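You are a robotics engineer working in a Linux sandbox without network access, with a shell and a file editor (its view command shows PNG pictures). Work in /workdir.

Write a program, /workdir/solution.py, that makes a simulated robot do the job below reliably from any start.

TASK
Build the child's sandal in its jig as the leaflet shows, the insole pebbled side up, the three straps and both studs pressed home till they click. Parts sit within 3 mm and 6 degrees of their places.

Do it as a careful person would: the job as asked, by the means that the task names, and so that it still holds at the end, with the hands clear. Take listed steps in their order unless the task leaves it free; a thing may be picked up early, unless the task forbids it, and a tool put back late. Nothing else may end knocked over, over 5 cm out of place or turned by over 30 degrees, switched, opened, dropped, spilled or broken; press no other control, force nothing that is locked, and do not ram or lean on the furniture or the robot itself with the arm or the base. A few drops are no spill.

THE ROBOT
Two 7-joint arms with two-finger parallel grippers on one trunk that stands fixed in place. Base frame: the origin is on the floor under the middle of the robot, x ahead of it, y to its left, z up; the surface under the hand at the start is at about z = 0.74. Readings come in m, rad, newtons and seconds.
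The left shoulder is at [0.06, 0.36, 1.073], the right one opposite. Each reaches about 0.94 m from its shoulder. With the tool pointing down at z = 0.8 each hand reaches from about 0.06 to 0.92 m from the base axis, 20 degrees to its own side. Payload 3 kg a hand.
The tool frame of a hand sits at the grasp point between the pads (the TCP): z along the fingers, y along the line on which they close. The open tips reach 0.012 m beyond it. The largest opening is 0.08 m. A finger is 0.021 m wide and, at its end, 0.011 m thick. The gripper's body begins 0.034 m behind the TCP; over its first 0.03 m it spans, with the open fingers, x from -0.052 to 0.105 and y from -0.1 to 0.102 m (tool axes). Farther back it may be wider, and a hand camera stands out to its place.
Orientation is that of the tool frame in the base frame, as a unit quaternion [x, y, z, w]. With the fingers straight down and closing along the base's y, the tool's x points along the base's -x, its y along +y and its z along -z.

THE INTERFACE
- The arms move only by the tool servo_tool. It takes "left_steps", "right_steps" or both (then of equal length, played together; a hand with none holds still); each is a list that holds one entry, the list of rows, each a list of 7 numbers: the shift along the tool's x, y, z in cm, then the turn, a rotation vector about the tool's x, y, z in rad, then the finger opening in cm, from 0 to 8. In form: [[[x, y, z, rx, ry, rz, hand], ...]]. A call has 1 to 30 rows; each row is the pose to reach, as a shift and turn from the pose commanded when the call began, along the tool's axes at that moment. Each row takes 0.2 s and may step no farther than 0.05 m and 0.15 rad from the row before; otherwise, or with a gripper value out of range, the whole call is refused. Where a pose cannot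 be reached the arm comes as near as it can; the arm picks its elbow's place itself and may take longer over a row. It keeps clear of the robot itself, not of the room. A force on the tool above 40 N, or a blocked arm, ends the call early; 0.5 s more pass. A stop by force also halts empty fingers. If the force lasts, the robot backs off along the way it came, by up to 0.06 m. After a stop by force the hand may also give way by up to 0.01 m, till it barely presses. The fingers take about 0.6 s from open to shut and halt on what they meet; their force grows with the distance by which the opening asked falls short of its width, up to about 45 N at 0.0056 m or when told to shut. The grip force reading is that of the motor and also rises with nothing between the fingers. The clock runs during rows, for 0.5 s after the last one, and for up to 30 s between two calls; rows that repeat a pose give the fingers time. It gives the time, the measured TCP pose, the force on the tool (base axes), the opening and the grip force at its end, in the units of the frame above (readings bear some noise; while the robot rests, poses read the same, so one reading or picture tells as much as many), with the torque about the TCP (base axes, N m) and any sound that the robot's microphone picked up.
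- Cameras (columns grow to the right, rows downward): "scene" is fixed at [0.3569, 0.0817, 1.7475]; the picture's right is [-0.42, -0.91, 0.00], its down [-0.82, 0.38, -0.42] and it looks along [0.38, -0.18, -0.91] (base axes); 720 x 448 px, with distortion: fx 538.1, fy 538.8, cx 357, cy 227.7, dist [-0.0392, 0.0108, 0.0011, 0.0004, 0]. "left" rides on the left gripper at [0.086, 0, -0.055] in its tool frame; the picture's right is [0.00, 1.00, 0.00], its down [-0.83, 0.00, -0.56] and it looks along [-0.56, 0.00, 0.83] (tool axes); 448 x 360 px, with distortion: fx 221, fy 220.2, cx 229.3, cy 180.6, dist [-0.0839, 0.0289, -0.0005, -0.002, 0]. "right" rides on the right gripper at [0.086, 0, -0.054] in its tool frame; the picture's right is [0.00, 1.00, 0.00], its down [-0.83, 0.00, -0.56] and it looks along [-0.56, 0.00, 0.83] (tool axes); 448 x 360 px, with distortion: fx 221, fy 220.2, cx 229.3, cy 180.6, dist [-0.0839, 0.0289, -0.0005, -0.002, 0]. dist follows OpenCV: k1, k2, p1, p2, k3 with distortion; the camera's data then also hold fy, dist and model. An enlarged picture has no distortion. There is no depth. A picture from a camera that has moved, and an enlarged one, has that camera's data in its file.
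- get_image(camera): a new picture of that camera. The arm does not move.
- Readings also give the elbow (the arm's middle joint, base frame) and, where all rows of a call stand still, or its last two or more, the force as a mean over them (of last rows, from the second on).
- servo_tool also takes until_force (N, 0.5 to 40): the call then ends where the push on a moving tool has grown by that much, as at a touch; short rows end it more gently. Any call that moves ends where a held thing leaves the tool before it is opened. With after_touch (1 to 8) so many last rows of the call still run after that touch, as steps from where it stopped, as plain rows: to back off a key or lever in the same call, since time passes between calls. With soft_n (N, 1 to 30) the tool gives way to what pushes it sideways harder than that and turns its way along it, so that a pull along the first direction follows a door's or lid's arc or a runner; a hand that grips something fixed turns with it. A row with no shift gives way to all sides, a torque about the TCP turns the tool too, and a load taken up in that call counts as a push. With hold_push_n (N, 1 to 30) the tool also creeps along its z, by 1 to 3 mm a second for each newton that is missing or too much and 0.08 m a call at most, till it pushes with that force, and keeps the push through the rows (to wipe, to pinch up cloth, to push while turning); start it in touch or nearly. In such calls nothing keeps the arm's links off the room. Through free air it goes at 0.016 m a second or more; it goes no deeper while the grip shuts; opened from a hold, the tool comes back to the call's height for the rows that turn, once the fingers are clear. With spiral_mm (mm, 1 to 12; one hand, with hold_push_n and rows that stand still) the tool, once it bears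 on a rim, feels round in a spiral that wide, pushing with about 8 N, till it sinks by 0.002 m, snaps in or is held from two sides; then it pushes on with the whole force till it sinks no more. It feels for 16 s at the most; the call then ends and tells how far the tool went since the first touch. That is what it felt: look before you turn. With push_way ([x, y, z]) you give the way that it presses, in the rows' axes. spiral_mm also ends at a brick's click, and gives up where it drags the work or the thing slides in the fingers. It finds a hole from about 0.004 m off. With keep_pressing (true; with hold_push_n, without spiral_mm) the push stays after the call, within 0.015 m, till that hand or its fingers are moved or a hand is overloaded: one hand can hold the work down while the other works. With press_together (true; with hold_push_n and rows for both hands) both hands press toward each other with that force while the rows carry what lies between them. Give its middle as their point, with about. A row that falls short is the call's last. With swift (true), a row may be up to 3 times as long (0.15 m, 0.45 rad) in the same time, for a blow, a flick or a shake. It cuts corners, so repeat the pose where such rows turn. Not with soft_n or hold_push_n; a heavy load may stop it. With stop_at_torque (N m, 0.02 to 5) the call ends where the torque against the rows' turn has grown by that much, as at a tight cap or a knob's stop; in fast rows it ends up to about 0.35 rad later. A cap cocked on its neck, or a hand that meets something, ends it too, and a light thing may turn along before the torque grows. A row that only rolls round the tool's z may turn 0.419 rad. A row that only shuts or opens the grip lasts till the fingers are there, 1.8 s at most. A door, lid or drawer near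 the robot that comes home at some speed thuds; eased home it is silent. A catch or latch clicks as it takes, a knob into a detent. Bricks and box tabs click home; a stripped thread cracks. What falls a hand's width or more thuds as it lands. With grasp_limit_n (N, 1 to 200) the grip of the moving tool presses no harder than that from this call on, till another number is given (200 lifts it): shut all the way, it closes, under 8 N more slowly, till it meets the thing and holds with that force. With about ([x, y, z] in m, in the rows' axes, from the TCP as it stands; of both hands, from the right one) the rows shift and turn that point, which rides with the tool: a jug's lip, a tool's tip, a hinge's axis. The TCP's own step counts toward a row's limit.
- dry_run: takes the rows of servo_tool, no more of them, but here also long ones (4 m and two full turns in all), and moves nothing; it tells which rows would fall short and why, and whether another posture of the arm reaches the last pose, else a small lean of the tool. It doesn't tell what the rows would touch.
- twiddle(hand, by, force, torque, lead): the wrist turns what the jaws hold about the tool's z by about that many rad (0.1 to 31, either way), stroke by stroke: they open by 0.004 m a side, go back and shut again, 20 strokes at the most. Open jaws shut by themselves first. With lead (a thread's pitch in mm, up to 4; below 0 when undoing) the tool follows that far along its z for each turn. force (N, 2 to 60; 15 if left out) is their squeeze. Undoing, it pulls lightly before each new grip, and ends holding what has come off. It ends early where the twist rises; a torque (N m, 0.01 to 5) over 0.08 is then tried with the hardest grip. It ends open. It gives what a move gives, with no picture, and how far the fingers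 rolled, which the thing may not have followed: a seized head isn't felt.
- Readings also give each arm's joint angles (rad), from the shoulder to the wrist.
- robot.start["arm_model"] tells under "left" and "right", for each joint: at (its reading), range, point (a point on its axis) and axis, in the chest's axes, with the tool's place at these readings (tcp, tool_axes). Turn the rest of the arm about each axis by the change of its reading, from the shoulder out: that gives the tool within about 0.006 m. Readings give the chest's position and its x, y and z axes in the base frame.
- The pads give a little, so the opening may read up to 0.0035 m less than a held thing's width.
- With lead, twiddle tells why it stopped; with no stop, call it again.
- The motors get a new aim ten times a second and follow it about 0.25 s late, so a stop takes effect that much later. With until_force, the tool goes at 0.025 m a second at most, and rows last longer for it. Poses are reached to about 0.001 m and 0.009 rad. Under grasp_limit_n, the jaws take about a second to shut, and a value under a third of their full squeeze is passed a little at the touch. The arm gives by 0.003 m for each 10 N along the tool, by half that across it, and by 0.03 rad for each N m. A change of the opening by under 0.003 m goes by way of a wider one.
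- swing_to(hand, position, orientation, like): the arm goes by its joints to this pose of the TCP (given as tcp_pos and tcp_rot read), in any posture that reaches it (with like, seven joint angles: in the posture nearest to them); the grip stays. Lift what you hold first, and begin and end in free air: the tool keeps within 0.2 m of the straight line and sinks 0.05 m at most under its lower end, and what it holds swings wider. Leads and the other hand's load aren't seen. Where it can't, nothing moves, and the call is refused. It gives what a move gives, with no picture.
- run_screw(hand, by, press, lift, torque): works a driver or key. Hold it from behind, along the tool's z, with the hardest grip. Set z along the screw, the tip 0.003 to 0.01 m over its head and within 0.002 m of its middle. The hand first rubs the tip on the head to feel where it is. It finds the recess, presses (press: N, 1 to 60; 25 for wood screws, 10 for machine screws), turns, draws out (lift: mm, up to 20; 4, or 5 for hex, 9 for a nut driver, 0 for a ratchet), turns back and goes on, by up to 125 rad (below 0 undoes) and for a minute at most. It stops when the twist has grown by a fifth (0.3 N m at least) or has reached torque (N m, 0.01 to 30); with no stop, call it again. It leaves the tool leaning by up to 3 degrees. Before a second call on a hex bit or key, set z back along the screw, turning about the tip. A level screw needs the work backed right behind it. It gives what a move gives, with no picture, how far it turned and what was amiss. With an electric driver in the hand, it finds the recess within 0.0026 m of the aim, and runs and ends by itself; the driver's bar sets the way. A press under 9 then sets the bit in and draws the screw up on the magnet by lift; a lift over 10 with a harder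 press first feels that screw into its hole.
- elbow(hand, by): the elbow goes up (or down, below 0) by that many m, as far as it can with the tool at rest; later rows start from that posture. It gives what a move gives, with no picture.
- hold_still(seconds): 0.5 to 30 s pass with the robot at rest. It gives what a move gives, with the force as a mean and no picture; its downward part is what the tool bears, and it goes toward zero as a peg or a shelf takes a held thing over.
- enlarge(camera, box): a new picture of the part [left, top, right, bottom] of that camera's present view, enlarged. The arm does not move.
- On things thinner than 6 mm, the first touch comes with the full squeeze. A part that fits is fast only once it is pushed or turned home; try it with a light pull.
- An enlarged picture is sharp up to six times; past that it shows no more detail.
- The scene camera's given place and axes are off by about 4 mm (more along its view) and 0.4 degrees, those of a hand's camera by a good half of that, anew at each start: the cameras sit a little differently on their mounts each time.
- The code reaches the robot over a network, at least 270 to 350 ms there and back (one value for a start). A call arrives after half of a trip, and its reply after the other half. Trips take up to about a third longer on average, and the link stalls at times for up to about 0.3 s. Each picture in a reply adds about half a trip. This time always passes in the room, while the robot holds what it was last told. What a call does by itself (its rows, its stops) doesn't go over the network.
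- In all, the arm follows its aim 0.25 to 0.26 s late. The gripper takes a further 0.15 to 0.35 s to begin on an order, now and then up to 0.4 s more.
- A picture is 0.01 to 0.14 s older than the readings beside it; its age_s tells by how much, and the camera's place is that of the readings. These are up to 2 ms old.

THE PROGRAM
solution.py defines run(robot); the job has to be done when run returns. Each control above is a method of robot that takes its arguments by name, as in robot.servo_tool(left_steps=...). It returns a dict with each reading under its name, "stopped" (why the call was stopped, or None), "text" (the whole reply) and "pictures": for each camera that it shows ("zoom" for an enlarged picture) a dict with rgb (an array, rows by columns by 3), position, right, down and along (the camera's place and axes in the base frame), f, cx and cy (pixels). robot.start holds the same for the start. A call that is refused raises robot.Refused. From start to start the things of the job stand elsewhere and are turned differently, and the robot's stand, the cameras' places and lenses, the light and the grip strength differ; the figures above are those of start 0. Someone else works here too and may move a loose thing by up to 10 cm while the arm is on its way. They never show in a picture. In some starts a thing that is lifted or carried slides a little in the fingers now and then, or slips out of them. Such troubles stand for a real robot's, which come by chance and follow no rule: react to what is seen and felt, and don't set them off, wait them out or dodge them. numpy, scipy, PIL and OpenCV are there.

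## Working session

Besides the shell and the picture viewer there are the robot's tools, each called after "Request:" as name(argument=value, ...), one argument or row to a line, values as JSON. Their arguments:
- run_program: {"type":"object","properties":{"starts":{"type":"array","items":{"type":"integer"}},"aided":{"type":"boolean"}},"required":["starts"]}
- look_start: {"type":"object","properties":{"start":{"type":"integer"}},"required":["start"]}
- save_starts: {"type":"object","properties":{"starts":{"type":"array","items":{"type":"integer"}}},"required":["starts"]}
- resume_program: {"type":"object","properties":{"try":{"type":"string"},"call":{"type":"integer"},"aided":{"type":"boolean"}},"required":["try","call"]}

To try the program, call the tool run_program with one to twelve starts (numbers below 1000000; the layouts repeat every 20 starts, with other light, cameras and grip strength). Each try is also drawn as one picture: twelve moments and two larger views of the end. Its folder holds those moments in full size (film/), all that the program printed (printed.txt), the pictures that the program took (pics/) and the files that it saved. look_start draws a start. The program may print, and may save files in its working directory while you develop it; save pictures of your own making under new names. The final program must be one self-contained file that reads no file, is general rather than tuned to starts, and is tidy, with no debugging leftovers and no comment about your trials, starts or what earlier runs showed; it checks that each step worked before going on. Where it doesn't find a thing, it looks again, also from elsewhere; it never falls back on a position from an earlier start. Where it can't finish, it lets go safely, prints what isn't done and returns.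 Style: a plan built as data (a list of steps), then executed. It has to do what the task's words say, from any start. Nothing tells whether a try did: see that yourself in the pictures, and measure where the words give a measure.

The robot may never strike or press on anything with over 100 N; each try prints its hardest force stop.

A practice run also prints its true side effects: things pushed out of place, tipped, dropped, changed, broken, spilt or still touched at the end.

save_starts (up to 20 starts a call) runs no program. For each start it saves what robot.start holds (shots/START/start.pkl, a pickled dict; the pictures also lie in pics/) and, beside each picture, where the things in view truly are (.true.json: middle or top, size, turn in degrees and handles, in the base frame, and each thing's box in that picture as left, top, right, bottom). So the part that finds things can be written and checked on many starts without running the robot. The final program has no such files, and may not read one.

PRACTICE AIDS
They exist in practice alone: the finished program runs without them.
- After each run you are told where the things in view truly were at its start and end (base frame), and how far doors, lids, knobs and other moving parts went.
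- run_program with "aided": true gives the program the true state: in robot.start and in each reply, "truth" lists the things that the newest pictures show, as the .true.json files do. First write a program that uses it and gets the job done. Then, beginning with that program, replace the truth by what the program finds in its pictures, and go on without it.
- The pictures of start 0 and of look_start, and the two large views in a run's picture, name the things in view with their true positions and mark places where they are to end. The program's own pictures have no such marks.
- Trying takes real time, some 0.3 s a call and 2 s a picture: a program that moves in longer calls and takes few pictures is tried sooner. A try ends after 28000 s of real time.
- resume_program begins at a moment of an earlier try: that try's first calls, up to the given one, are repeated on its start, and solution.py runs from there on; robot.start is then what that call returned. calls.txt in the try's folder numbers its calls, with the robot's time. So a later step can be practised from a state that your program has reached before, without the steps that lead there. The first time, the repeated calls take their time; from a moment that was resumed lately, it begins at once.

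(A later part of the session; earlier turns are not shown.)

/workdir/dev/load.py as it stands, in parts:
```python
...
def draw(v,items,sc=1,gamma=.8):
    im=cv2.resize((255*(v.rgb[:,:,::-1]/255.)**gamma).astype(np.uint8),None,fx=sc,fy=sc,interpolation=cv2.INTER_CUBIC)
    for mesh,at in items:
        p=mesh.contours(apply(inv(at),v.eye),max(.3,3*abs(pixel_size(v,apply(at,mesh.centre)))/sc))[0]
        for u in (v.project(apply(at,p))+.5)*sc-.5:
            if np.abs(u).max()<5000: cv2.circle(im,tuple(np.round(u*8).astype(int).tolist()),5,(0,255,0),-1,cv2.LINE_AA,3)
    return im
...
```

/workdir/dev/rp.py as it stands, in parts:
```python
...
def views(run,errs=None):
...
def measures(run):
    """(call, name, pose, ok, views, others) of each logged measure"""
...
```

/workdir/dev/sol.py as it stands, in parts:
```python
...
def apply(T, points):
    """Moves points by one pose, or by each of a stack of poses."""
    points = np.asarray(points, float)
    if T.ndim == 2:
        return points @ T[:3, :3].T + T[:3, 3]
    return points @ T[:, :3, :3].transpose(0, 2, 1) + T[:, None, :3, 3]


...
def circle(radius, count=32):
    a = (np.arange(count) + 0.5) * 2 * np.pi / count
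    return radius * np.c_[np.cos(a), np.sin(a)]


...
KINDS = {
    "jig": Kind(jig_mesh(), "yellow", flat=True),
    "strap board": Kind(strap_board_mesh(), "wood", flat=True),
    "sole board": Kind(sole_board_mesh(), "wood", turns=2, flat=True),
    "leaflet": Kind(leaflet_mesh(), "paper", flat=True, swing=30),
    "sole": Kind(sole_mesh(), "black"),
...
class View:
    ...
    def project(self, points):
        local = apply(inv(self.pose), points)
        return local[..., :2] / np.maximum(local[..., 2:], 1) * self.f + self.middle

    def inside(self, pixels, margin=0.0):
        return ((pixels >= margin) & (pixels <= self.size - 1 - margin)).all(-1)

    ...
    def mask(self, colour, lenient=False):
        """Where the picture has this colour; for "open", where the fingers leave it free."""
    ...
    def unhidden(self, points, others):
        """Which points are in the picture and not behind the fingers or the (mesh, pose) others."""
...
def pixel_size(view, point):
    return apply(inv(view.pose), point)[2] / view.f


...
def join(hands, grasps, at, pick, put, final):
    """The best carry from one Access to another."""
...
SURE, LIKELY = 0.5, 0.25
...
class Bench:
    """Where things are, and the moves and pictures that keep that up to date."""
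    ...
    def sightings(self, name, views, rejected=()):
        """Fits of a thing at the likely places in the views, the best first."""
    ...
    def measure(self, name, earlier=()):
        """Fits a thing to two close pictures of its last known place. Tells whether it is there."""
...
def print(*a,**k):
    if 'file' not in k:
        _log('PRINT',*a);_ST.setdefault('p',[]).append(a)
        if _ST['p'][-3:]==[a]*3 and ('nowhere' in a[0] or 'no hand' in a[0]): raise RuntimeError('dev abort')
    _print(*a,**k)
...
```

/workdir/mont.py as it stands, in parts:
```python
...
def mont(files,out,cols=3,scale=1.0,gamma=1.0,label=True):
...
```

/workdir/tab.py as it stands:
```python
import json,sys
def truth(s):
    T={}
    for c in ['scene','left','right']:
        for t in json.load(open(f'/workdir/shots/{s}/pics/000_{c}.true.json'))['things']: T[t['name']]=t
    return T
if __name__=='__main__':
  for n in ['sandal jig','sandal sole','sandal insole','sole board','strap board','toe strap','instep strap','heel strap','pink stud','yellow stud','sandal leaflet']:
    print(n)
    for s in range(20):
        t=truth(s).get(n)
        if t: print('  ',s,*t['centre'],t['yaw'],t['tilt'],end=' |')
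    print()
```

```bash
cd /workdir && sed -n '/TOPPLED toe/,/nowhere/p' runs/025_start2/dev.txt | cut -c1-230 | head -60; echo; sed -n '/TOPPLED toe/,/plan toe/p' runs/025_start15/dev.txt | cut -c1-230 | head -60; echo;  sed -n '/plan heel strap left final/,/nowhere/p' runs/025_start4/dev.txt | cut -c1-200 | head -20; cat dev/rp.py dev/v1.py dev/m1.py dev/calls.py
```

```text
[108 201s] TOPPLED toe strap -59.49 [613.7,-131.2,856.]
[117 215s] measure toe strap True (616.5,-139.4,758.7) y23.0 t89.6 [0.68, 0.77] 2.75
[117 215s] plan toe strap left stage (539.9,425.2,751.2) y68.0 t89.6 gap4.0 slack5 w40.0 tilt 15/15 2.49
[124 234s] PRINT toe strap: the fingers did not close on the toe strap; looking again.
[130 243s] measure toe strap False (616.5,-139.4,758.7) y23.0 t89.6 [0.0, -1] 2.68
[134 255s] measure toe strap False (616.5,-139.4,758.7) y23.0 t89.6 [0.0, -1] 2.47
[138 264s] sight toe strap [('(449.8,-490.3,802.0) y-10.8 t0.0', 0.58)] 0.41
[143 275s] measure toe strap False (449.8,-490.3,802.0) y-10.8 t0.0 [0.09, 0.07] 2.27
[147 286s] sight toe strap [('(624.6,-45.5,788.4) y-90.1 t79.4', 0.33), ('(651.4,430.2,766.4) y-92.8 t60.2', 0.31), ('(593.2,-45.1,764.5) y-89.6 t0.0', 0.23)] 3.07
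[151 295s] measure toe strap False (624.6,-45.5,788.4) y-90.1 t79.4 [0.06, 0.14] 2.67
[156 308s] measure toe strap False (651.4,430.2,766.4) y-92.8 t60.2 [0.0, -1] 2.26
[160 317s] sight toe strap [('(502.3,-458.5,777.8) y0.2 t37.4', 0.26), ('(667.5,-427.8,783.4) y-33.0 t83.9', 0.22), ('(837.2,-602.2,796.4) y39.0 t0.0', 0.19)] 3.05
[165 332s] measure toe strap False (502.3,-458.5,777.8) y0.2 t37.4 [0.02, 0.02] 2.58
[169 342s] sight toe strap [('(654.1,-100.7,780.0) y-65.8 t0.0', 0.3)] 4.01
[173 352s] measure toe strap False (654.1,-100.7,780.0) y-65.8 t0.0 [0.0, 0.08] 2.55
[178 366s] sight toe strap [] 2.60
[183 379s] sight toe strap [] 3.06
[187 389s] sight toe strap [('(507.6,496.5,765.4) y-10.5 t0.0', 0.25), ('(730.4,399.8,768.8) y-42.5 t0.0', 0.24)] 1.58
[192 403s] measure toe strap False (507.6,496.5,765.4) y-10.5 t0.0 [0.02, 0.02] 2.39
[196 412s] sight toe strap [('(591.1,-56.4,762.1) y-19.8 t0.0', 0.6), ('(967.2,518.6,806.4) y50.4 t97.6', 0.33)] 3.22
[200 426s] measure toe strap False (591.1,-56.4,762.1) y-19.8 t0.0 [0.07, 0.05] 2.66
[204 438s] measure toe strap False (967.2,518.6,806.4) y50.4 t97.6 [0.07, 0.1] 2.55
[208 448s] sight toe strap [('(528.4,580.4,783.5) y-0.1 t47.6', 0.51), ('(534.7,583.2,772.8) y-10.2 t0.0', 0.32), ('(660.9,505.2,762.5) y-10.8 t0.0', 0.14)] 1.37
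[212 456s] measure toe strap False (528.4,580.4,783.5) y-0.1 t47.6 [0.04, 0.02] 2.31
[216 464s] measure toe strap False (534.7,583.2,772.8) y-10.2 t0.0 [0.03, 0.04] 2.35
[216 464s] PRINT toe strap: the toe strap is nowhere in sight; looking again.

[109 202s] TOPPLED toe strap 41.35 [746.3,-72.8,833.1]
[117 214s] measure toe strap False (748.5,-55.4,771.3) y150.7 t41.3 [0.09, 0.14] 3.05
[121 228s] measure toe strap False (748.5,-55.4,771.3) y150.7 t41.3 [0.07, 0.11] 2.77
[125 238s] sight toe strap [('(723.1,-52.5,775.6) y91.6 t152.0', 0.41), ('(454.4,220.0,763.3) y62.0 t0.0', 0.35), ('(744.7,-50.7,770.2) y84.9 t0.0', 0.34)] 2.70
[129 247s] measure toe strap False (723.1,-52.5,775.6) y91.6 t152.0 [0.24, 0.23] 3.05
[133 258s] measure toe strap False (454.4,220.0,763.3) y62.0 t0.0 [0.02, 0.03] 2.07
[137 267s] sight toe strap [('(738.3,-46.4,770.3) y-92.2 t0.0', 0.39), ('(729.0,-45.3,764.1) y89.6 t0.0', 0.37), ('(873.4,433.1,763.7) y-55.0 t0.0', 0.19)] 3.29
[141 276s] measure toe strap False (738.3,-46.4,770.3) y-92.2 t0.0 [0.28, 0.14] 2.51
[145 284s] measure toe strap False (729.0,-45.3,764.1) y89.6 t0.0 [0.12, 0.22] 2.49
[149 293s] sight toe strap [] 3.40
[153 304s] sight toe strap [('(598.0,-408.9,784.2) y-71.9 t20.7', 0.39), ('(603.2,-396.6,788.9) y68.1 t40.7', 0.37), ('(580.1,-684.8,776.1) y-2.9 t0.0', 0.28)] 2.80
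[157 313s] measure toe strap False (598.0,-408.9,784.2) y-71.9 t20.7 [0.07, 0.01] 3.24
[161 322s] measure toe strap False (603.2,-396.6,788.9) y68.1 t40.7 [0.0, 0.01] 2.46
[166 335s] sight toe strap [('(761.5,-67.3,769.1) y-9.9 t66.7', 0.68), ('(510.3,480.0,779.9) y-6.0 t0.0', 0.23)] 1.89
[171 349s] measure toe strap False (761.5,-67.3,769.1) y-9.9 t66.7 [0.11, 0.13] 2.85
[175 358s] sight toe strap [('(761.2,-94.6,775.5) y-42.5 t6.5', 0.42), ('(346.8,-641.0,766.6) y19.7 t0.0', 0.31)] 1.85
[179 366s] measure toe strap False (761.2,-94.6,775.5) y-42.5 t6.5 [0.06, 0.1] 2.48
[183 377s] measure toe strap False (346.8,-641.0,766.6) y19.7 t0.0 [0.04, 0.03] 2.49
[187 387s] sight toe strap [('(510.9,500.5,763.4) y-5.8 t0.0', 0.28)] 1.77
[192 399s] measure toe strap False (510.9,500.5,763.4) y-5.8 t0.0 [0.03, 0.03] 2.05
[196 409s] sight toe strap [('(525.2,-58.7,765.6) y-30.3 t10.8', 0.49), ('(491.6,-106.7,760.9) y86.1 t98.7', 0.42), ('(881.6,136.0,773.5) y31.0 t12.1', 0.38)] 2.28
[200 418s] measure toe strap False (525.2,-58.7,765.6) y-30.3 t10.8 [0.02, 0.01] 2.11
[204 425s] measure toe strap False (491.6,-106.7,760.9) y86.1 t98.7 [0.01, 0.01] 2.24
[208 435s] sight toe strap [('(531.8,607.6,786.8) y0.1 t47.1', 0.54), ('(539.8,579.7,779.4) y-8.2 t0.0', 0.28)] 1.45
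[212 442s] measure toe strap False (531.8,607.6,786.8) y0.1 t47.1 [0.01, 0.03] 2.75
[216 450s] measure toe strap False (539.8,579.7,779.4) y-8.2 t0.0 [0.01, 0.01] 3.32
[216 450s] PRINT toe strap: the toe strap is nowhere in sight; looking again.
[220 462s] sight toe strap [('(766.2,-78.5,763.8) y-12.2 t66.2', 0.69)] 2.09
[225 474s] measure toe strap True (766.3,-77.2,765.1) y-16.0 t66.0 [0.71, 0.68] 1.17
[229 481s] measure sole True (665.2,15.1,762.5) y0.1 t0.1 [0.74, 0.77] 0.87
[229 481s] plan toe strap right stage (741.0,-394.5,757.4) y119.0 t66.0 gap4.0 slack0.0 w3.6 tilt 5/5 6.07

[327 599s] plan heel strap left final w65.8 tilt 35/10 0.09
[334 618s] picked heel strap 65.10
[339 630s] SOUND heard: thud, thud
[339 630s] TOPPLED heel strap 63.75 [538.7,331.6,875.5]
[340 632s] SOUND heard: thud, thud, thud
[347 645s] measure heel strap False (529.2,338.1,781.8) y145.7 t63.9 [-1, -1] 2.20
[351 658s] measure heel strap False (529.2,338.1,781.8) y145.7 t63.9 [-1, -1] 2.36
[355 665s] sight heel strap [('(837.9,88.3,791.4) y-57.1 t58.2', 0.07), ('(865.2,40.6,778.2) y-144.5 t0.0', 0.0)] 1.07
[359 673s] sight heel strap [('(884.4,95.4,787.4) y-13.2 t24.2', 0.18), ('(867.8,104.4,798.7) y27.7 t63.3', 0.13)] 1.16
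[363 683s] sight heel strap [] 0.26
[368 695s] sight heel strap [('(1027.0,26.9,769.3) y120.0 t0.0', 0.0), ('(985.0,14.3,785.9) y-45.0 t0.0', 0.0)] 1.53
[373 707s] sight heel strap [('(877.9,55.7,780.1) y-39.7 t0.0', 0.03), ('(855.2,103.0,793.4) y-40.2 t0.0', 0.01)] 1.11
[378 716s] sight heel strap [] 0.25
[382 723s] sight heel strap [] 0.26
[387 735s] sight heel strap [('(843.5,56.7,785.2) y-9.8 t57.1', 0.04), ('(848.5,65.1,787.5) y-25.5 t0.4', 0.02)] 1.64
[391 743s] sight heel strap [] 0.25
[391 743s] PRINT heel strap: the heel strap is nowhere in sight; looking again.
import sys,pickle,cv2,os,glob,numpy as np
sys.path.insert(0,'/workdir');sys.path.insert(0,'/workdir/dev')
def records(run):
    f=open(glob.glob(f'/workdir/runs/{run}*')[0]+'/rec.pkl','rb');R=[]
    while True:
        try: R.append(pickle.load(f))
        except EOFError: return R
def unpack(r):
    r=dict(r);r['pictures']={k:{**p,'rgb':cv2.imdecode(p['rgb'],1)} for k,p in r['pictures'].items()};return r
class End(BaseException): pass
class Replay:
    class Refused(Exception): pass
    def __init__(s,run,upto=10**9):
        s.R=records(run);s.start=unpack(s.R[0][2]);s.k=0;s.upto=upto
    def __getattr__(s,name):
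        def call(**kw):
            s.k+=1
            if s.k>=len(s.R) or s.k>s.upto: raise End('end')
            n,a,r=s.R[s.k]
            if n!=name: raise End(f'diverged at {s.k}: {name} vs {n}')
            if isinstance(r,str): raise s.Refused(r)
            return unpack(r)
        return call
def views(run,errs=None):
    import load as L
    R=records(run);st=unpack(R[0][2]);cams={h:L.Camera(st['pictures'][h],L.toolof(st,h),80) for h in L.HANDS};V={}
    if errs is None:
        import re
        for l in open(glob.glob(f'/workdir/runs/{run}*')[0]+'/dev.txt'):
            if '] jig (' in l: errs=[np.array(eval(x)) for x in re.findall(r'\[[-0-9.,]+\]',l)[-2:]]
    for h,e in zip(L.HANDS,errs or []): cams[h].error=L.nudge(np.eye(4),np.r_[e[:3],np.array(e[3:])/1000],np.zeros(3))
    for h in L.HANDS:
        cams[h].mounts+=[L.inv(L.toolof(r,h))@L.camera_pose(r['pictures'][h]) for n,a,r in R if not isinstance(r,str) and h in r['pictures'] and h+'_tcp_pos' in r]
    for k,(n,a,r) in enumerate(R[1:],1):
        if isinstance(r,str): continue
        st.update(r)
        if n=='enlarge':
            h=a['camera'];V[k]=L.View(cams[h],unpack(r)['pictures']['zoom'],L.toolof(st,h),1000*st[h+'_opening'])
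    try:
        n0,_,pl=pickle.load(open(glob.glob(f'/workdir/runs/{run}*')[0]+'/meas.pkl','rb'))
        n0=int([l for l in open(glob.glob(f'/workdir/runs/{run}*')[0]+'/dev.txt') if '] jig (' in l][0][1:].split()[0])
        for h in L.HANDS: cams[h].balance([v for k,v in V.items() if 6<k<=n0 and v.camera is cams[h]],L.apply(pl['jig'],L.BARE_PLATE))
    except Exception as e: print('no balance',e)
    return V,cams
def measures(run):
    """(call, name, pose, ok, views, others) of each logged measure"""
    import load as L,re
    d=glob.glob(f'/workdir/runs/{run}*')[0];V,c=views(run);M=[]
    f=open(d+'/meas.pkl','rb')
    while True:
        try: M.append(pickle.load(f))
        except EOFError: break
    logs=[m for m in (re.match(r'\[(\d+) \d+s\] measure (.*) (True|False) ',l) for l in open(d+'/dev.txt')) if m]
    for i,((n0,name,places),m) in enumerate(zip(M,logs)):
        n=int(m[1]);after=M[i+1][2].get(name) if i+1<len(M) else None
        yield n,name,places[name],m[3]=='True',[V[j] for j in V if n0<j<=n],[(L.KINDS[k].mesh,a) for k,a in places.items() if k!=name],places
from load import *
from rp import *
V,c=views(sys.argv[1]);ks=list(map(int,sys.argv[2:]))
mont([draw(V[k],[]) for k in ks],'../pics/m.png',min(4,len(ks)),.9)
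from load import *
from rp import *
# m1.py run:call ... : the views of the measure that ended at that call, with the fit and the true-ish pose drawn
ims=[]
for a in sys.argv[1:]:
    run,ks=a.split(':');ks=list(map(int,ks.split(',')))
    M=list(measures(run))
    for i,(n,name,at,ok,vs,others,places) in enumerate(M):
        if n in ks:
            f=fit_at_rest(KINDS[name],at,vs,others);print(n,name,desc(name,at),'->',desc(name,f.pose),f.grades)
            ims+=[draw(v,[(KINDS[name].mesh,f.pose)]) for v in vs]
mont(ims,'../pics/m.png',2 if len(ims)<5 else 3,1.0 if len(ims)<5 else .8)
from rp import *
from scipy.spatial.transform import Rotation as Ro
R=records(sys.argv[1]);np.set_printoptions(precision=1,suppress=True,linewidth=200)
for k in range(int(sys.argv[2]),min(len(R),int(sys.argv[3])+1)):
    n,a,r=R[k]
    if isinstance(r,str): print(k,n,'REFUSED',r);continue
    if n=='servo_tool':
        h='left' if 'left_steps' in a else 'right';rows=np.array(a[h+'_steps'][0])
        print(k,f"{r['clock']:.0f}",h[0],len(rows),np.r_[rows[-1,:3]*10,np.degrees(rows[-1,3:6]),rows[-1,6]*10],'->',1000*np.array(r[h+'_tcp_pos']),np.array(r[h+'_ft_force']),round(1000*r[h+'_opening'],1),*[f'{x}={v}' for x,v in a.items() if 'steps' not in x],(r['stopped'] or '')[:18])
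    else: print(k,n,a if n!='enlarge' else a['box'])
```

```bash
cd /workdir/dev && export OMP_NUM_THREADS=1 OPENBLAS_NUM_THREADS=1 && python3 calls.py 025_start2 108 135; python3 -c "
from load import *
from rp import *
V,c=views('025_start2');ks=[k for k in V if 110<k<170];print(ks)
"; cat ../mont.py
```

```text
108 201 l 2 [ 0.   0.   0.   0.  -0.  -0.  32.4] -> [ 613.7 -131.2  856. ] [-0.3 -0.3  0.2] 32.5 
109 202 l 2 [  0.    0.  -30.    0.   -0.   -0.   32.4] -> [ 614.6 -105.6  870.3] [ 0.  -0.5  0.4] 32.5 
110 204 l 2 [ 0.  0.  0.  0. -0. -0.  0.] -> [ 614.8 -105.6  871.2] [-0.1 -0.6  0.4] 0.0 
111 205 l 2 [  0.   35.4 -20.8   0.   -0.   -0.    0. ] -> [ 614.5 -105.6  911.9] [ 0.2  0.2 -0.5] 0.0 
112 swing_to {'hand': 'left', 'like': [0.6795154873108359, 0.8703936152741855, 0.01056124456050907, 1.1775700302602246, -0.009141157810444282, 1.0935754115400735, -2.451336887951682], 'position': [0.6492828644140227, -0.12276249638449753, 0.9198026954914166], 'orientation': [1.0, -6.123233995736766e-17, -6.123233995736766e-17, -3.749399456654644e-33]}
113 210 l 4 [ 0.   0.  16.2  0.   0.   0.   0. ] -> [ 649.2 -122.4  904.1] [ 0.5 -0.2  0.2] 0.0 until_force=10 
114 212 l 2 [ 0.  0.  0.  0.  0.  0. 80.] -> [ 649.1 -122.4  904.1] [0.1 0.4 0.1] 79.6 
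115 enlarge [152, 113, 305, 237]
116 swing_to {'hand': 'left', 'like': [0.6711783999668204, 0.6839017400619298, 0.010670377892741936, 1.5050083642139964, -0.008324176549484896, 0.9526285334037577, -0.886778815774333], 'position': [0.6140739167061069, -0.08777526070700219, 0.9035858119009438], 'orientation': [0.7071067811865477, 0.7071067811865475, -4.329780281177467e-17, 4.3297802811774664e-17]}
117 enlarge [152, 114, 305, 237]
118 swing_to {'hand': 'left', 'like': [0.7210141024385045, 0.8879425153827104, 0.010537086711086276, 1.3368086589879125, -0.34180075359849804, 0.9070035211954801, -1.5056765946896773], 'position': [0.6400685809695177, -0.11039953100716812, 0.8389204813213915], 'orientation': [0.9316534201490775, 0.3390941135865685, 0.12265449964846559, -0.044642586970855845]}
119 224 l 2 [ 0. -0.  0. -0. -0. -0. 48.] -> [ 639.8 -110.6  839.4] [0.  0.7 0.2] 47.6 
120 enlarge [140, 161, 335, 317]
121 228 l 11 [-13.7  -0.   51.2  -0.   -0.   -0.   48. ] -> [ 639.9 -110.5  786. ] [ 0.5 -0.3 -0.2] 47.6 until_force=8 
122 231 l 8 [-3.1  0.  11.6 -0.  -0.  -0.  48. ] -> [ 639.5 -110.7  774.3] [-0.1  0.5 -0.3] 47.6 until_force=5 
123 233 l 2 [ 0.  0. -0. -0. -0. -0.  0.] -> [ 639.7 -110.8  774. ] [-0.4  0.2 -0.2] 0.1 grasp_limit_n=40 
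124 234 l 2 [ 0.  0. -0. -0. -0. -0. 48.] -> [ 639.7 -110.8  773.9] [ 0.3  0.5 -0.4] 48.0 
125 236 l 3 [ 16.8   0.  -62.8  -0.   -0.   -0.   48. ] -> [ 640.5 -111.1  838.7] [-0.1 -0.5  0.8] 48.0 
126 swing_to {'hand': 'left', 'like': [0.6771938949075419, 0.8027468026420631, 0.010801798810760745, 1.3320207408976104, -0.009246280162420727, 1.006775361626427, -1.4050135577375578], 'position': [0.6340391766829174, -0.1089804003663186, 0.8907252758848385], 'orientation': [0.8660254037844387, 0.4999999999999997, -5.302876193624534e-17, 3.061616997868381e-17]}
127 239 l 2 [ 0.  0.  0.  0.  0.  0. 80.] -> [ 634.6 -109.   890.9] [0.2 0.  0.4] 80.2 
128 enlarge [152, 114, 305, 237]
129 swing_to {'hand': 'left', 'like': [0.7163552587594691, 0.990799860229358, 0.010209274575663745, 0.9954749232091024, -0.009386267420953318, 1.155259993054693, -2.939722839373485], 'position': [0.646997115629949, -0.15695281676367198, 0.890723405468978], 'orientation': [0.9659258262890682, -0.2588190451025207, -5.914589856893348e-17, -1.584809575715882e-17]}
130 enlarge [153, 113, 306, 237]
131 swing_to {'hand': 'left', 'like': [0.7329602545772308, 0.7057172030301682, 0.010833124922908116, 1.502910271376406, -0.008800083121957214, 0.9329144409401948, 0.2225925882312767], 'position': [0.5860844797825691, -0.12189523901707451, 0.8907089432931408], 'orientation': [0.258819045102521, 0.9659258262890682, -1.584809575715884e-17, 5.914589856893348e-17]}
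132 enlarge [152, 113, 305, 237]
133 swing_to {'hand': 'left', 'like': [0.7207600702330897, 0.8002693635706282, 0.01037663844337907, 1.2836083027671672, -0.00859602770365694, 1.05765958523882, 1.7791424256007735], 'position': [0.6178802719354982, -0.13721755564836158, 0.9103542283891305], 'orientation': [-0.4999999999999999, 0.8660254037844386, 3.0616169978683824e-17, 5.3028761936245346e-17]}
134 enlarge [148, 67, 309, 196]
135 swing_to {'hand': 'left', 'like': [0.8257006864498725, 0.6715470969347581, 0.00995136491112734, 1.3839848390579441, -0.0070406774029466235, 1.0859969091541832, 1.3601078030049107], 'position': [0.549313559556453, -0.1783258152377564, 0.956176309649778], 'orientation': [-0.2588190451025207, 0.9659258262890682, 1.584809575715882e-17, 5.914589856893348e-17]}
[115, 117, 120, 128, 130, 132, 134, 136, 138, 141, 143, 145, 147, 149, 151, 154, 156, 158, 160, 163, 165, 167, 169]
import sys,cv2,numpy as np,glob
def mont(files,out,cols=3,scale=1.0,gamma=1.0,label=True):
    ims=[]
    for f in files:
        im=cv2.imread(f) if isinstance(f,str) else f
        if gamma!=1: im=(255*(im/255.)**gamma).astype(np.uint8)
        if scale!=1: im=cv2.resize(im,None,fx=scale,fy=scale,interpolation=cv2.INTER_AREA if scale<1 else cv2.INTER_CUBIC)
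        im=im.copy()
        if label and isinstance(f,str): cv2.putText(im,f.split('/')[-1][:-4],(3,12),0,.4,(0,255,255),1)
        ims.append(im)
    H=max(i.shape[0] for i in ims);W=max(i.shape[1] for i in ims)
    rows=-(-len(ims)//cols); o=np.zeros((rows*H,cols*W,3),np.uint8)
    for k,i in enumerate(ims): o[k//cols*H:k//cols*H+i.shape[0],k%cols*W:k%cols*W+i.shape[1]]=i
    cv2.imwrite(out,o)
if __name__=='__main__':
    mont(sys.argv[5:],sys.argv[1],int(sys.argv[2]),float(sys.argv[3]),float(sys.argv[4]))
```

```bash
cd /workdir/dev && export OMP_NUM_THREADS=1 OPENBLAS_NUM_THREADS=1 && rm -f ../pics/m.png && python3 v1.py 025_start2 115 117 120 128 130 134 136 138 145 147 167 169 && echo ok
```

```text
ok
```

View /workdir/pics/m.png

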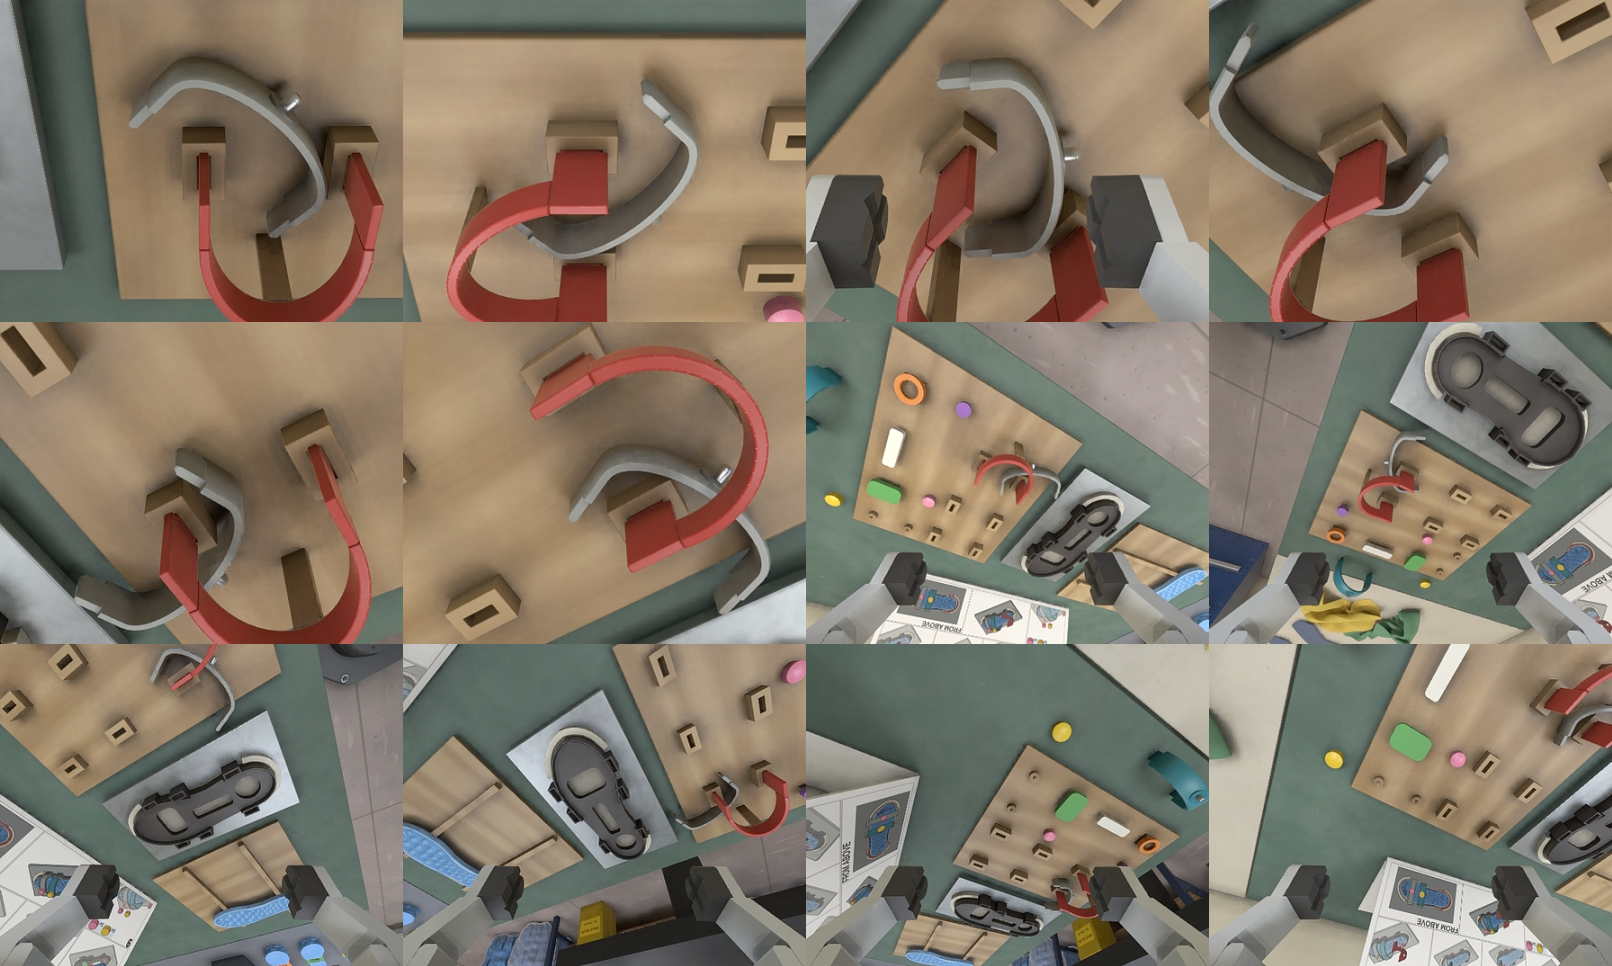

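```bash
cd /workdir/dev && export OMP_NUM_THREADS=1 OPENBLAS_NUM_THREADS=1 && cat > ts.py <<'EOF'
from load import *
from rp import *
import re
CASES={'025_start2':(124,216,(592,-113)),'025_start15':(109,216,(766,-77)),'024_start4':(0,0,(893,-228)),'024_start9':(0,0,(729,-152)),'024_start15':(0,0,(533,469)),'024_start16':(0,0,(737,155))}
def case(run):
    d=glob.glob(f'/workdir/runs/{run}*')[0];L=open(d+'/dev.txt').read().split('\n')
    num=lambda l:int(l[1:].split()[0])
    end=[i for i,l in enumerate(L) if 'toe strap is nowhere' in l][0]
    i=end-1
    while re.search('sight toe|measure toe strap False|REFUSED|SOUND',L[i]): i-=1
    return [(num(l),'sight' in l.split(']')[1][:7]) for l in L[i+1:end] if re.search('sight toe|measure toe',l)]
if __name__=='__main__':
  import rp
  for run,(a,b,xy) in CASES.items():
    ev=case(run);M={m[0]:m for m in measures(run)};V={};V,c=views(run)
    first=[n for n,s in ev if not s][0];places=dict(M[first][6]);places.pop('toe strap')
    out=[];prev=0
    for n,s in ev:
        if s: out.append(('s',n,[V[k] for k in V if k<=n][-2:],None))
        else: out.append(('m',n,M[n][4],M[n][2]))
    pickle.dump((places,xy,out),open(f'/tmp/ts_{run}.pkl','wb'))
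    print(run,[(k,n) for k,n,_,at in out if at is None or np.linalg.norm(apply(at,KINDS['toe strap'].mesh.centre)[:2]-xy)<60])
EOF
python3 ts.py; ls -la /tmp/ts_*
```

```text
025_start2 [('m', 130), ('m', 134), ('s', 138), ('s', 147), ('s', 160), ('s', 169), ('s', 178), ('s', 183), ('s', 187), ('s', 196), ('m', 200), ('s', 208)]
025_start15 [('m', 117), ('m', 121), ('s', 125), ('m', 129), ('s', 137), ('m', 141), ('m', 145), ('s', 149), ('s', 153), ('s', 166), ('m', 171), ('s', 175), ('m', 179), ('s', 187), ('s', 196), ('s', 208)]
024_start4 [('m', 117), ('m', 123), ('s', 127), ('s', 137), ('s', 141), ('s', 151), ('m', 159), ('s', 164), ('s', 173), ('s', 177), ('s', 186), ('s', 190)]
024_start9 [('m', 138), ('m', 142), ('s', 146), ('s', 155), ('s', 160), ('s', 170), ('s', 174), ('s', 184), ('s', 188), ('s', 197), ('s', 205)]
024_start15 [('m', 326), ('m', 330), ('s', 334), ('s', 338), ('s', 342), ('s', 351), ('s', 356), ('s', 361), ('s', 369), ('s', 378), ('s', 386)]
024_start16 [('s', 305), ('s', 313), ('s', 321), ('s', 330), ('s', 335), ('s', 340), ('s', 344), ('s', 357), ('s', 367)]
-rw-r--r-- 1 agent agent  74317688 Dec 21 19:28 /tmp/ts_024_start15.pkl
-rw-r--r-- 1 agent agent  84184165 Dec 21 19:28 /tmp/ts_024_start16.pkl
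-rw-r--r-- 1 agent agent  84189896 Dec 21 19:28 /tmp/ts_024_start4.pkl
-rw-r--r-- 1 agent agent  84183203 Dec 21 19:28 /tmp/ts_024_start9.pkl
-rw-r--r-- 1 agent agent 123732606 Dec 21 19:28 /tmp/ts_025_start15.pkl
-rw-r--r-- 1 agent agent 103955177 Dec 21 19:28 /tmp/ts_025_start2.pkl
```

```bash
cd /workdir/dev && export OMP_NUM_THREADS=1 OPENBLAS_NUM_THREADS=1 && cat > ts2.py <<'EOF'
from load import *
ims=[]
for f in sorted(glob.glob('/tmp/ts_024*.pkl'))+['/tmp/ts_025_start15.pkl']:
    places,xy,out=pickle.load(open(f,'rb'));p=np.r_[xy,762.]
    vs=[v for k,n,views,at in out for v in views if v.inside(v.project(p),25) and v.unhidden(p[None],())[0]]
    vs=sorted(vs,key=lambda v:pixel_size(v,p));vs=vs[:2]+[v for v in vs if pixel_size(v,p)>.8][:2]
    for v in (vs+vs+vs)[:4]:
        im=draw(v,[]);m=v.mask('grey')>0;u=v.project(p).astype(int);cv2.circle(im,tuple(u.tolist()),int(60/pixel_size(v,p)),(0,255,255),1);ims.append(im)
    print(f,len(vs))
mont(ims,'../pics/m.png',4,.8)
EOF
rm -f ../pics/m.png; python3 ts2.py && echo ok
```

```text
/tmp/ts_024_start15.pkl 4
/tmp/ts_024_start16.pkl 4
/tmp/ts_024_start4.pkl 4
/tmp/ts_024_start9.pkl 4
/tmp/ts_025_start15.pkl 4
ok
```

View /workdir/pics/m.png

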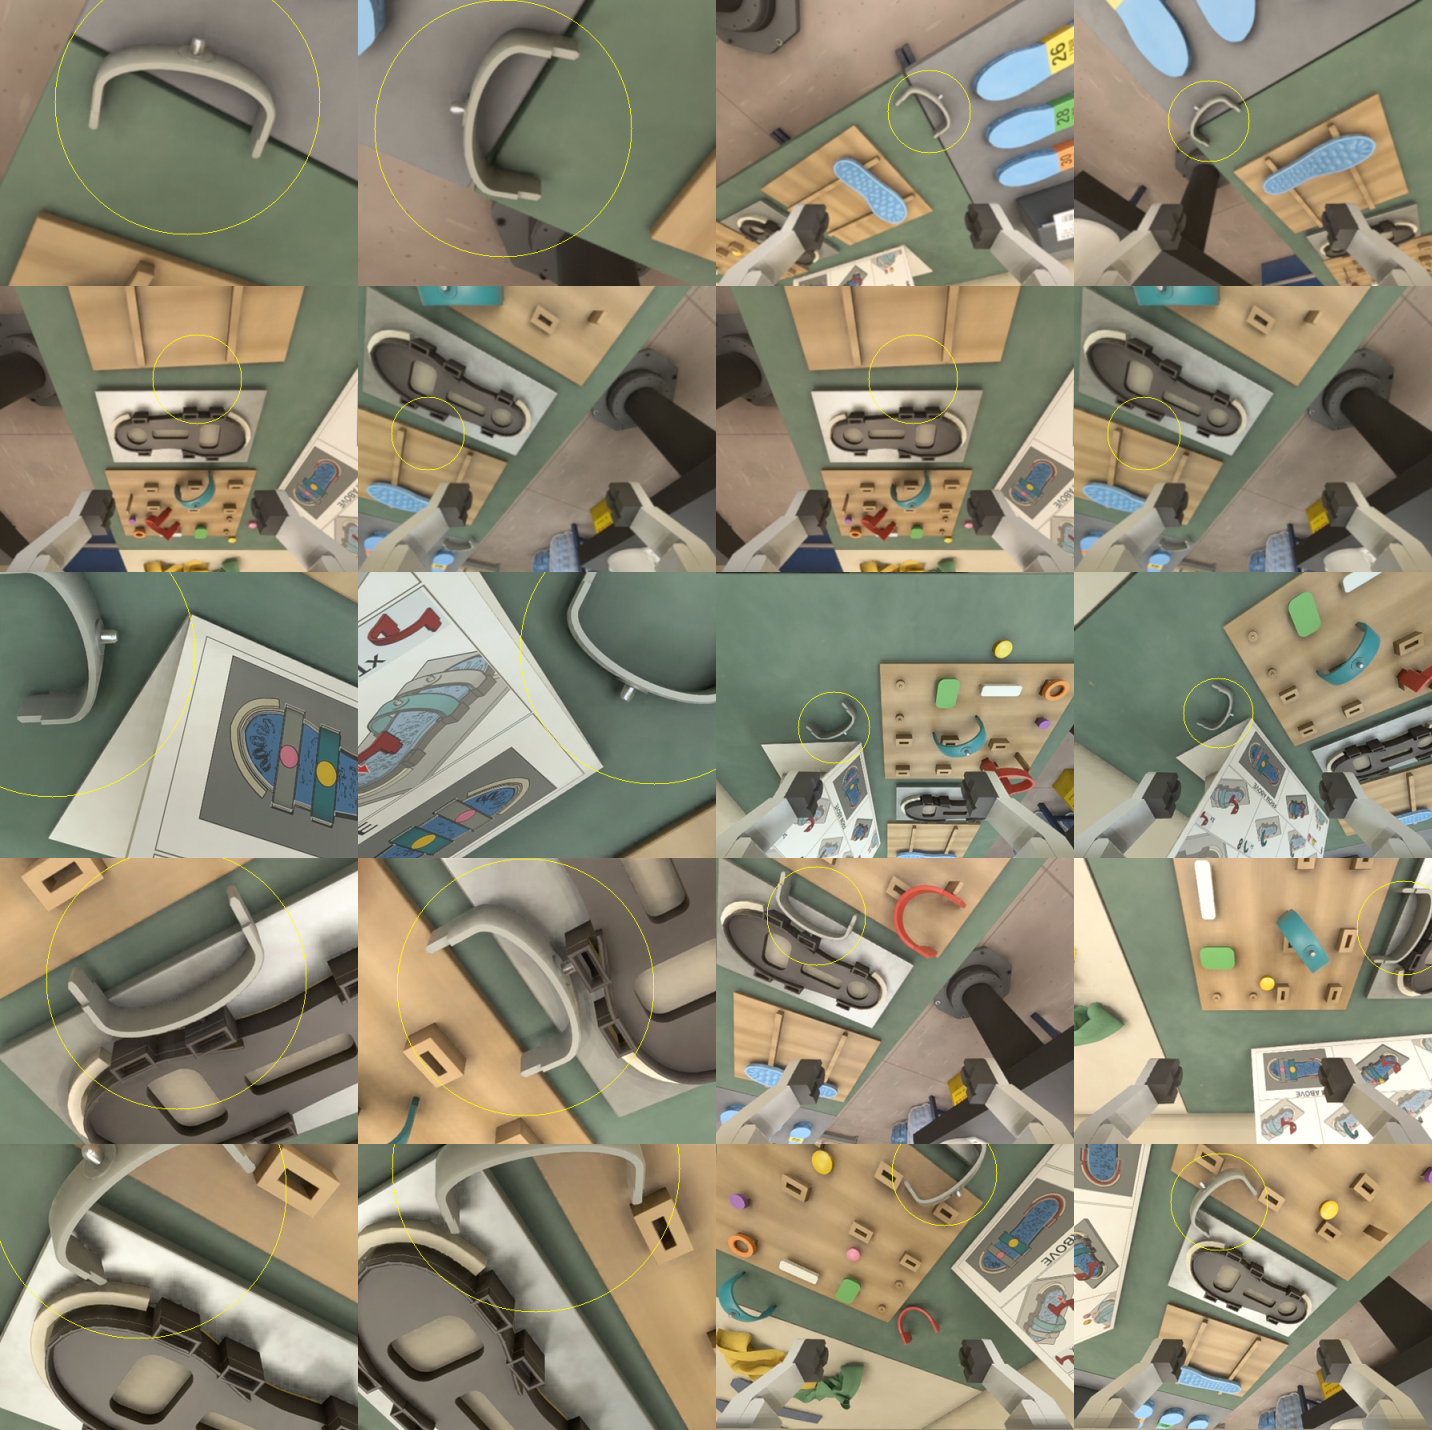

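```bash
cd /workdir/dev && export OMP_NUM_THREADS=1 OPENBLAS_NUM_THREADS=1 && cat sub.py && cat > ts3.py <<'EOF'
from load import *
K=KINDS['toe strap']
def bench(places):
    b=Bench.__new__(Bench);b.places=dict(places);b.snags=[];return b
tot=[0,0,0,0]
for f in sorted(glob.glob('/tmp/ts_02*.pkl')):
    if 'start16' in f: continue
    places,xy,out=pickle.load(open(f,'rb'));p=np.r_[xy,762.];b=bench(places);r=[]
    near=lambda at:np.linalg.norm(apply(at,K.mesh.centre)[:2]-xy)
    for k,n,views,at in out:
        t=time.time()
        vis=sum(bool(v.inside(v.project(p),15) and v.unhidden(p[None],())[0]) for v in views)
        if k=='s' and vis:
            fits=b.sightings('toe strap',views)
            good=[i for i,x in enumerate(fits) if near(x.pose)<22 and x.grade>LIKELY]
            r.append(f"s{n}v{vis}:"+(f"#{good[0]} {fits[good[0]].grade:.2f}" if good else '-')+f' {time.time()-t:.0f}s');tot[0]+=bool(good and good[0]<2);tot[1]+=1
        if k=='m' and near(at)<60:
            b.places['toe strap']=at;b.views={};b.first_seen={};b.look_twice=lambda *a,**k:views
            ok=b.measure('toe strap');r.append(f"m{n}({near(at):.0f}):{ok and round(near(b.places['toe strap']))} {time.time()-t:.0f}s");b.places.pop('toe strap');tot[2]+=ok;tot[3]+=1
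    print(f[8:-4],' | '.join(r),flush=True)
print(tot)
EOF
python3 ts3.py
```

```text
def sub(p,*pairs):
    p='/workdir/'+p;s=open(p).read()
    for a,b in zip(pairs[::2],pairs[1::2]):
        assert s.count(a)==1,(p,a,s.count(a));s=s.replace(a,b)
    open(p,'w').write(s)
def cut(p,a,b,new):
    p='/workdir/'+p;s=open(p).read();i=s.index(a);j=s.index(b,i) if b else len(s)
    open(p,'w').write(s[:i]+new+s[j:])
024_start15 m326(16):False 2s | m330(16):False 2s | s334v2:- 2s | s356v1:- 2s | s369v1:- 2s | s386v2:- 3s
024_start4 m117(55):False 2s | m123(55):False 2s | s127v2:- 3s | s141v1:- 2s | s151v2:- 3s | m159(35):False 2s
024_start9 m138(4):False 2s | m142(4):False 2s | s146v2:- 3s | s155v2:- 2s | s160v1:- 3s | s170v2:- 2s | s184v1:- 4s | s188v2:- 2s
025_start15 m117(28):False 2s | m121(28):False 3s | s125v2:- 3s | m129(49):False 2s | s137v2:- 3s | m141(41):False 2s | m145(49):False 2s | s149v1:- 3s | s153v2:- 2s | s166v1:#0 0.68 1s | m171(11):False 2s | s175v1:- 2s | m179(18):False 2s | s196v1:#0 0.53 2s
025_start2 m130(36):False 2s | m134(36):False 2s | s138v2:- 0s | s147v2:- 3s | s160v2:- 3s | s169v1:- 3s | s183v1:- 2s | s187v2:- 2s | m200(57):False 2s
[2, 26, np.int64(0), 17]
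```

```bash
cd /workdir/dev && export OMP_NUM_THREADS=1 OPENBLAS_NUM_THREADS=1 && cat > ts2.py <<'EOF'
from load import *
ims=[]
for f in sorted(glob.glob('/tmp/ts_02*.pkl')):
    if 'start16' in f: continue
    places,xy,out=pickle.load(open(f,'rb'));p=np.r_[xy,762.]
    vs=[v for k,n,views,at in out for v in views if v.inside(v.project(p),25) and v.unhidden(p[None],())[0]]
    vs=sorted(vs,key=lambda v:pixel_size(v,p));vs=vs[:1]+[v for v in vs if pixel_size(v,p)>.8][:1]
    for v in vs:
        im=draw(v,[]);ims.append(im)
        logs=np.log((cv2.GaussianBlur(v.rgb,(3,3),.6)+8.)/v.camera.white);li=logs.mean(-1)
        m=v.mask('grey')>0;l=v.mask('grey',True)>0;o=np.zeros_like(im);o[l]=(120,0,0);o[m]=cv2.applyColorMap(np.clip((li+1)*160,0,255).astype(np.uint8),cv2.COLORMAP_JET)[m];o[l&~m]=(60,60,60);ims.append(o)
mont(ims,'../pics/m.png',4,.8)
EOF
rm -f ../pics/m.png; python3 ts2.py && echo ok
```

```text
ok
```

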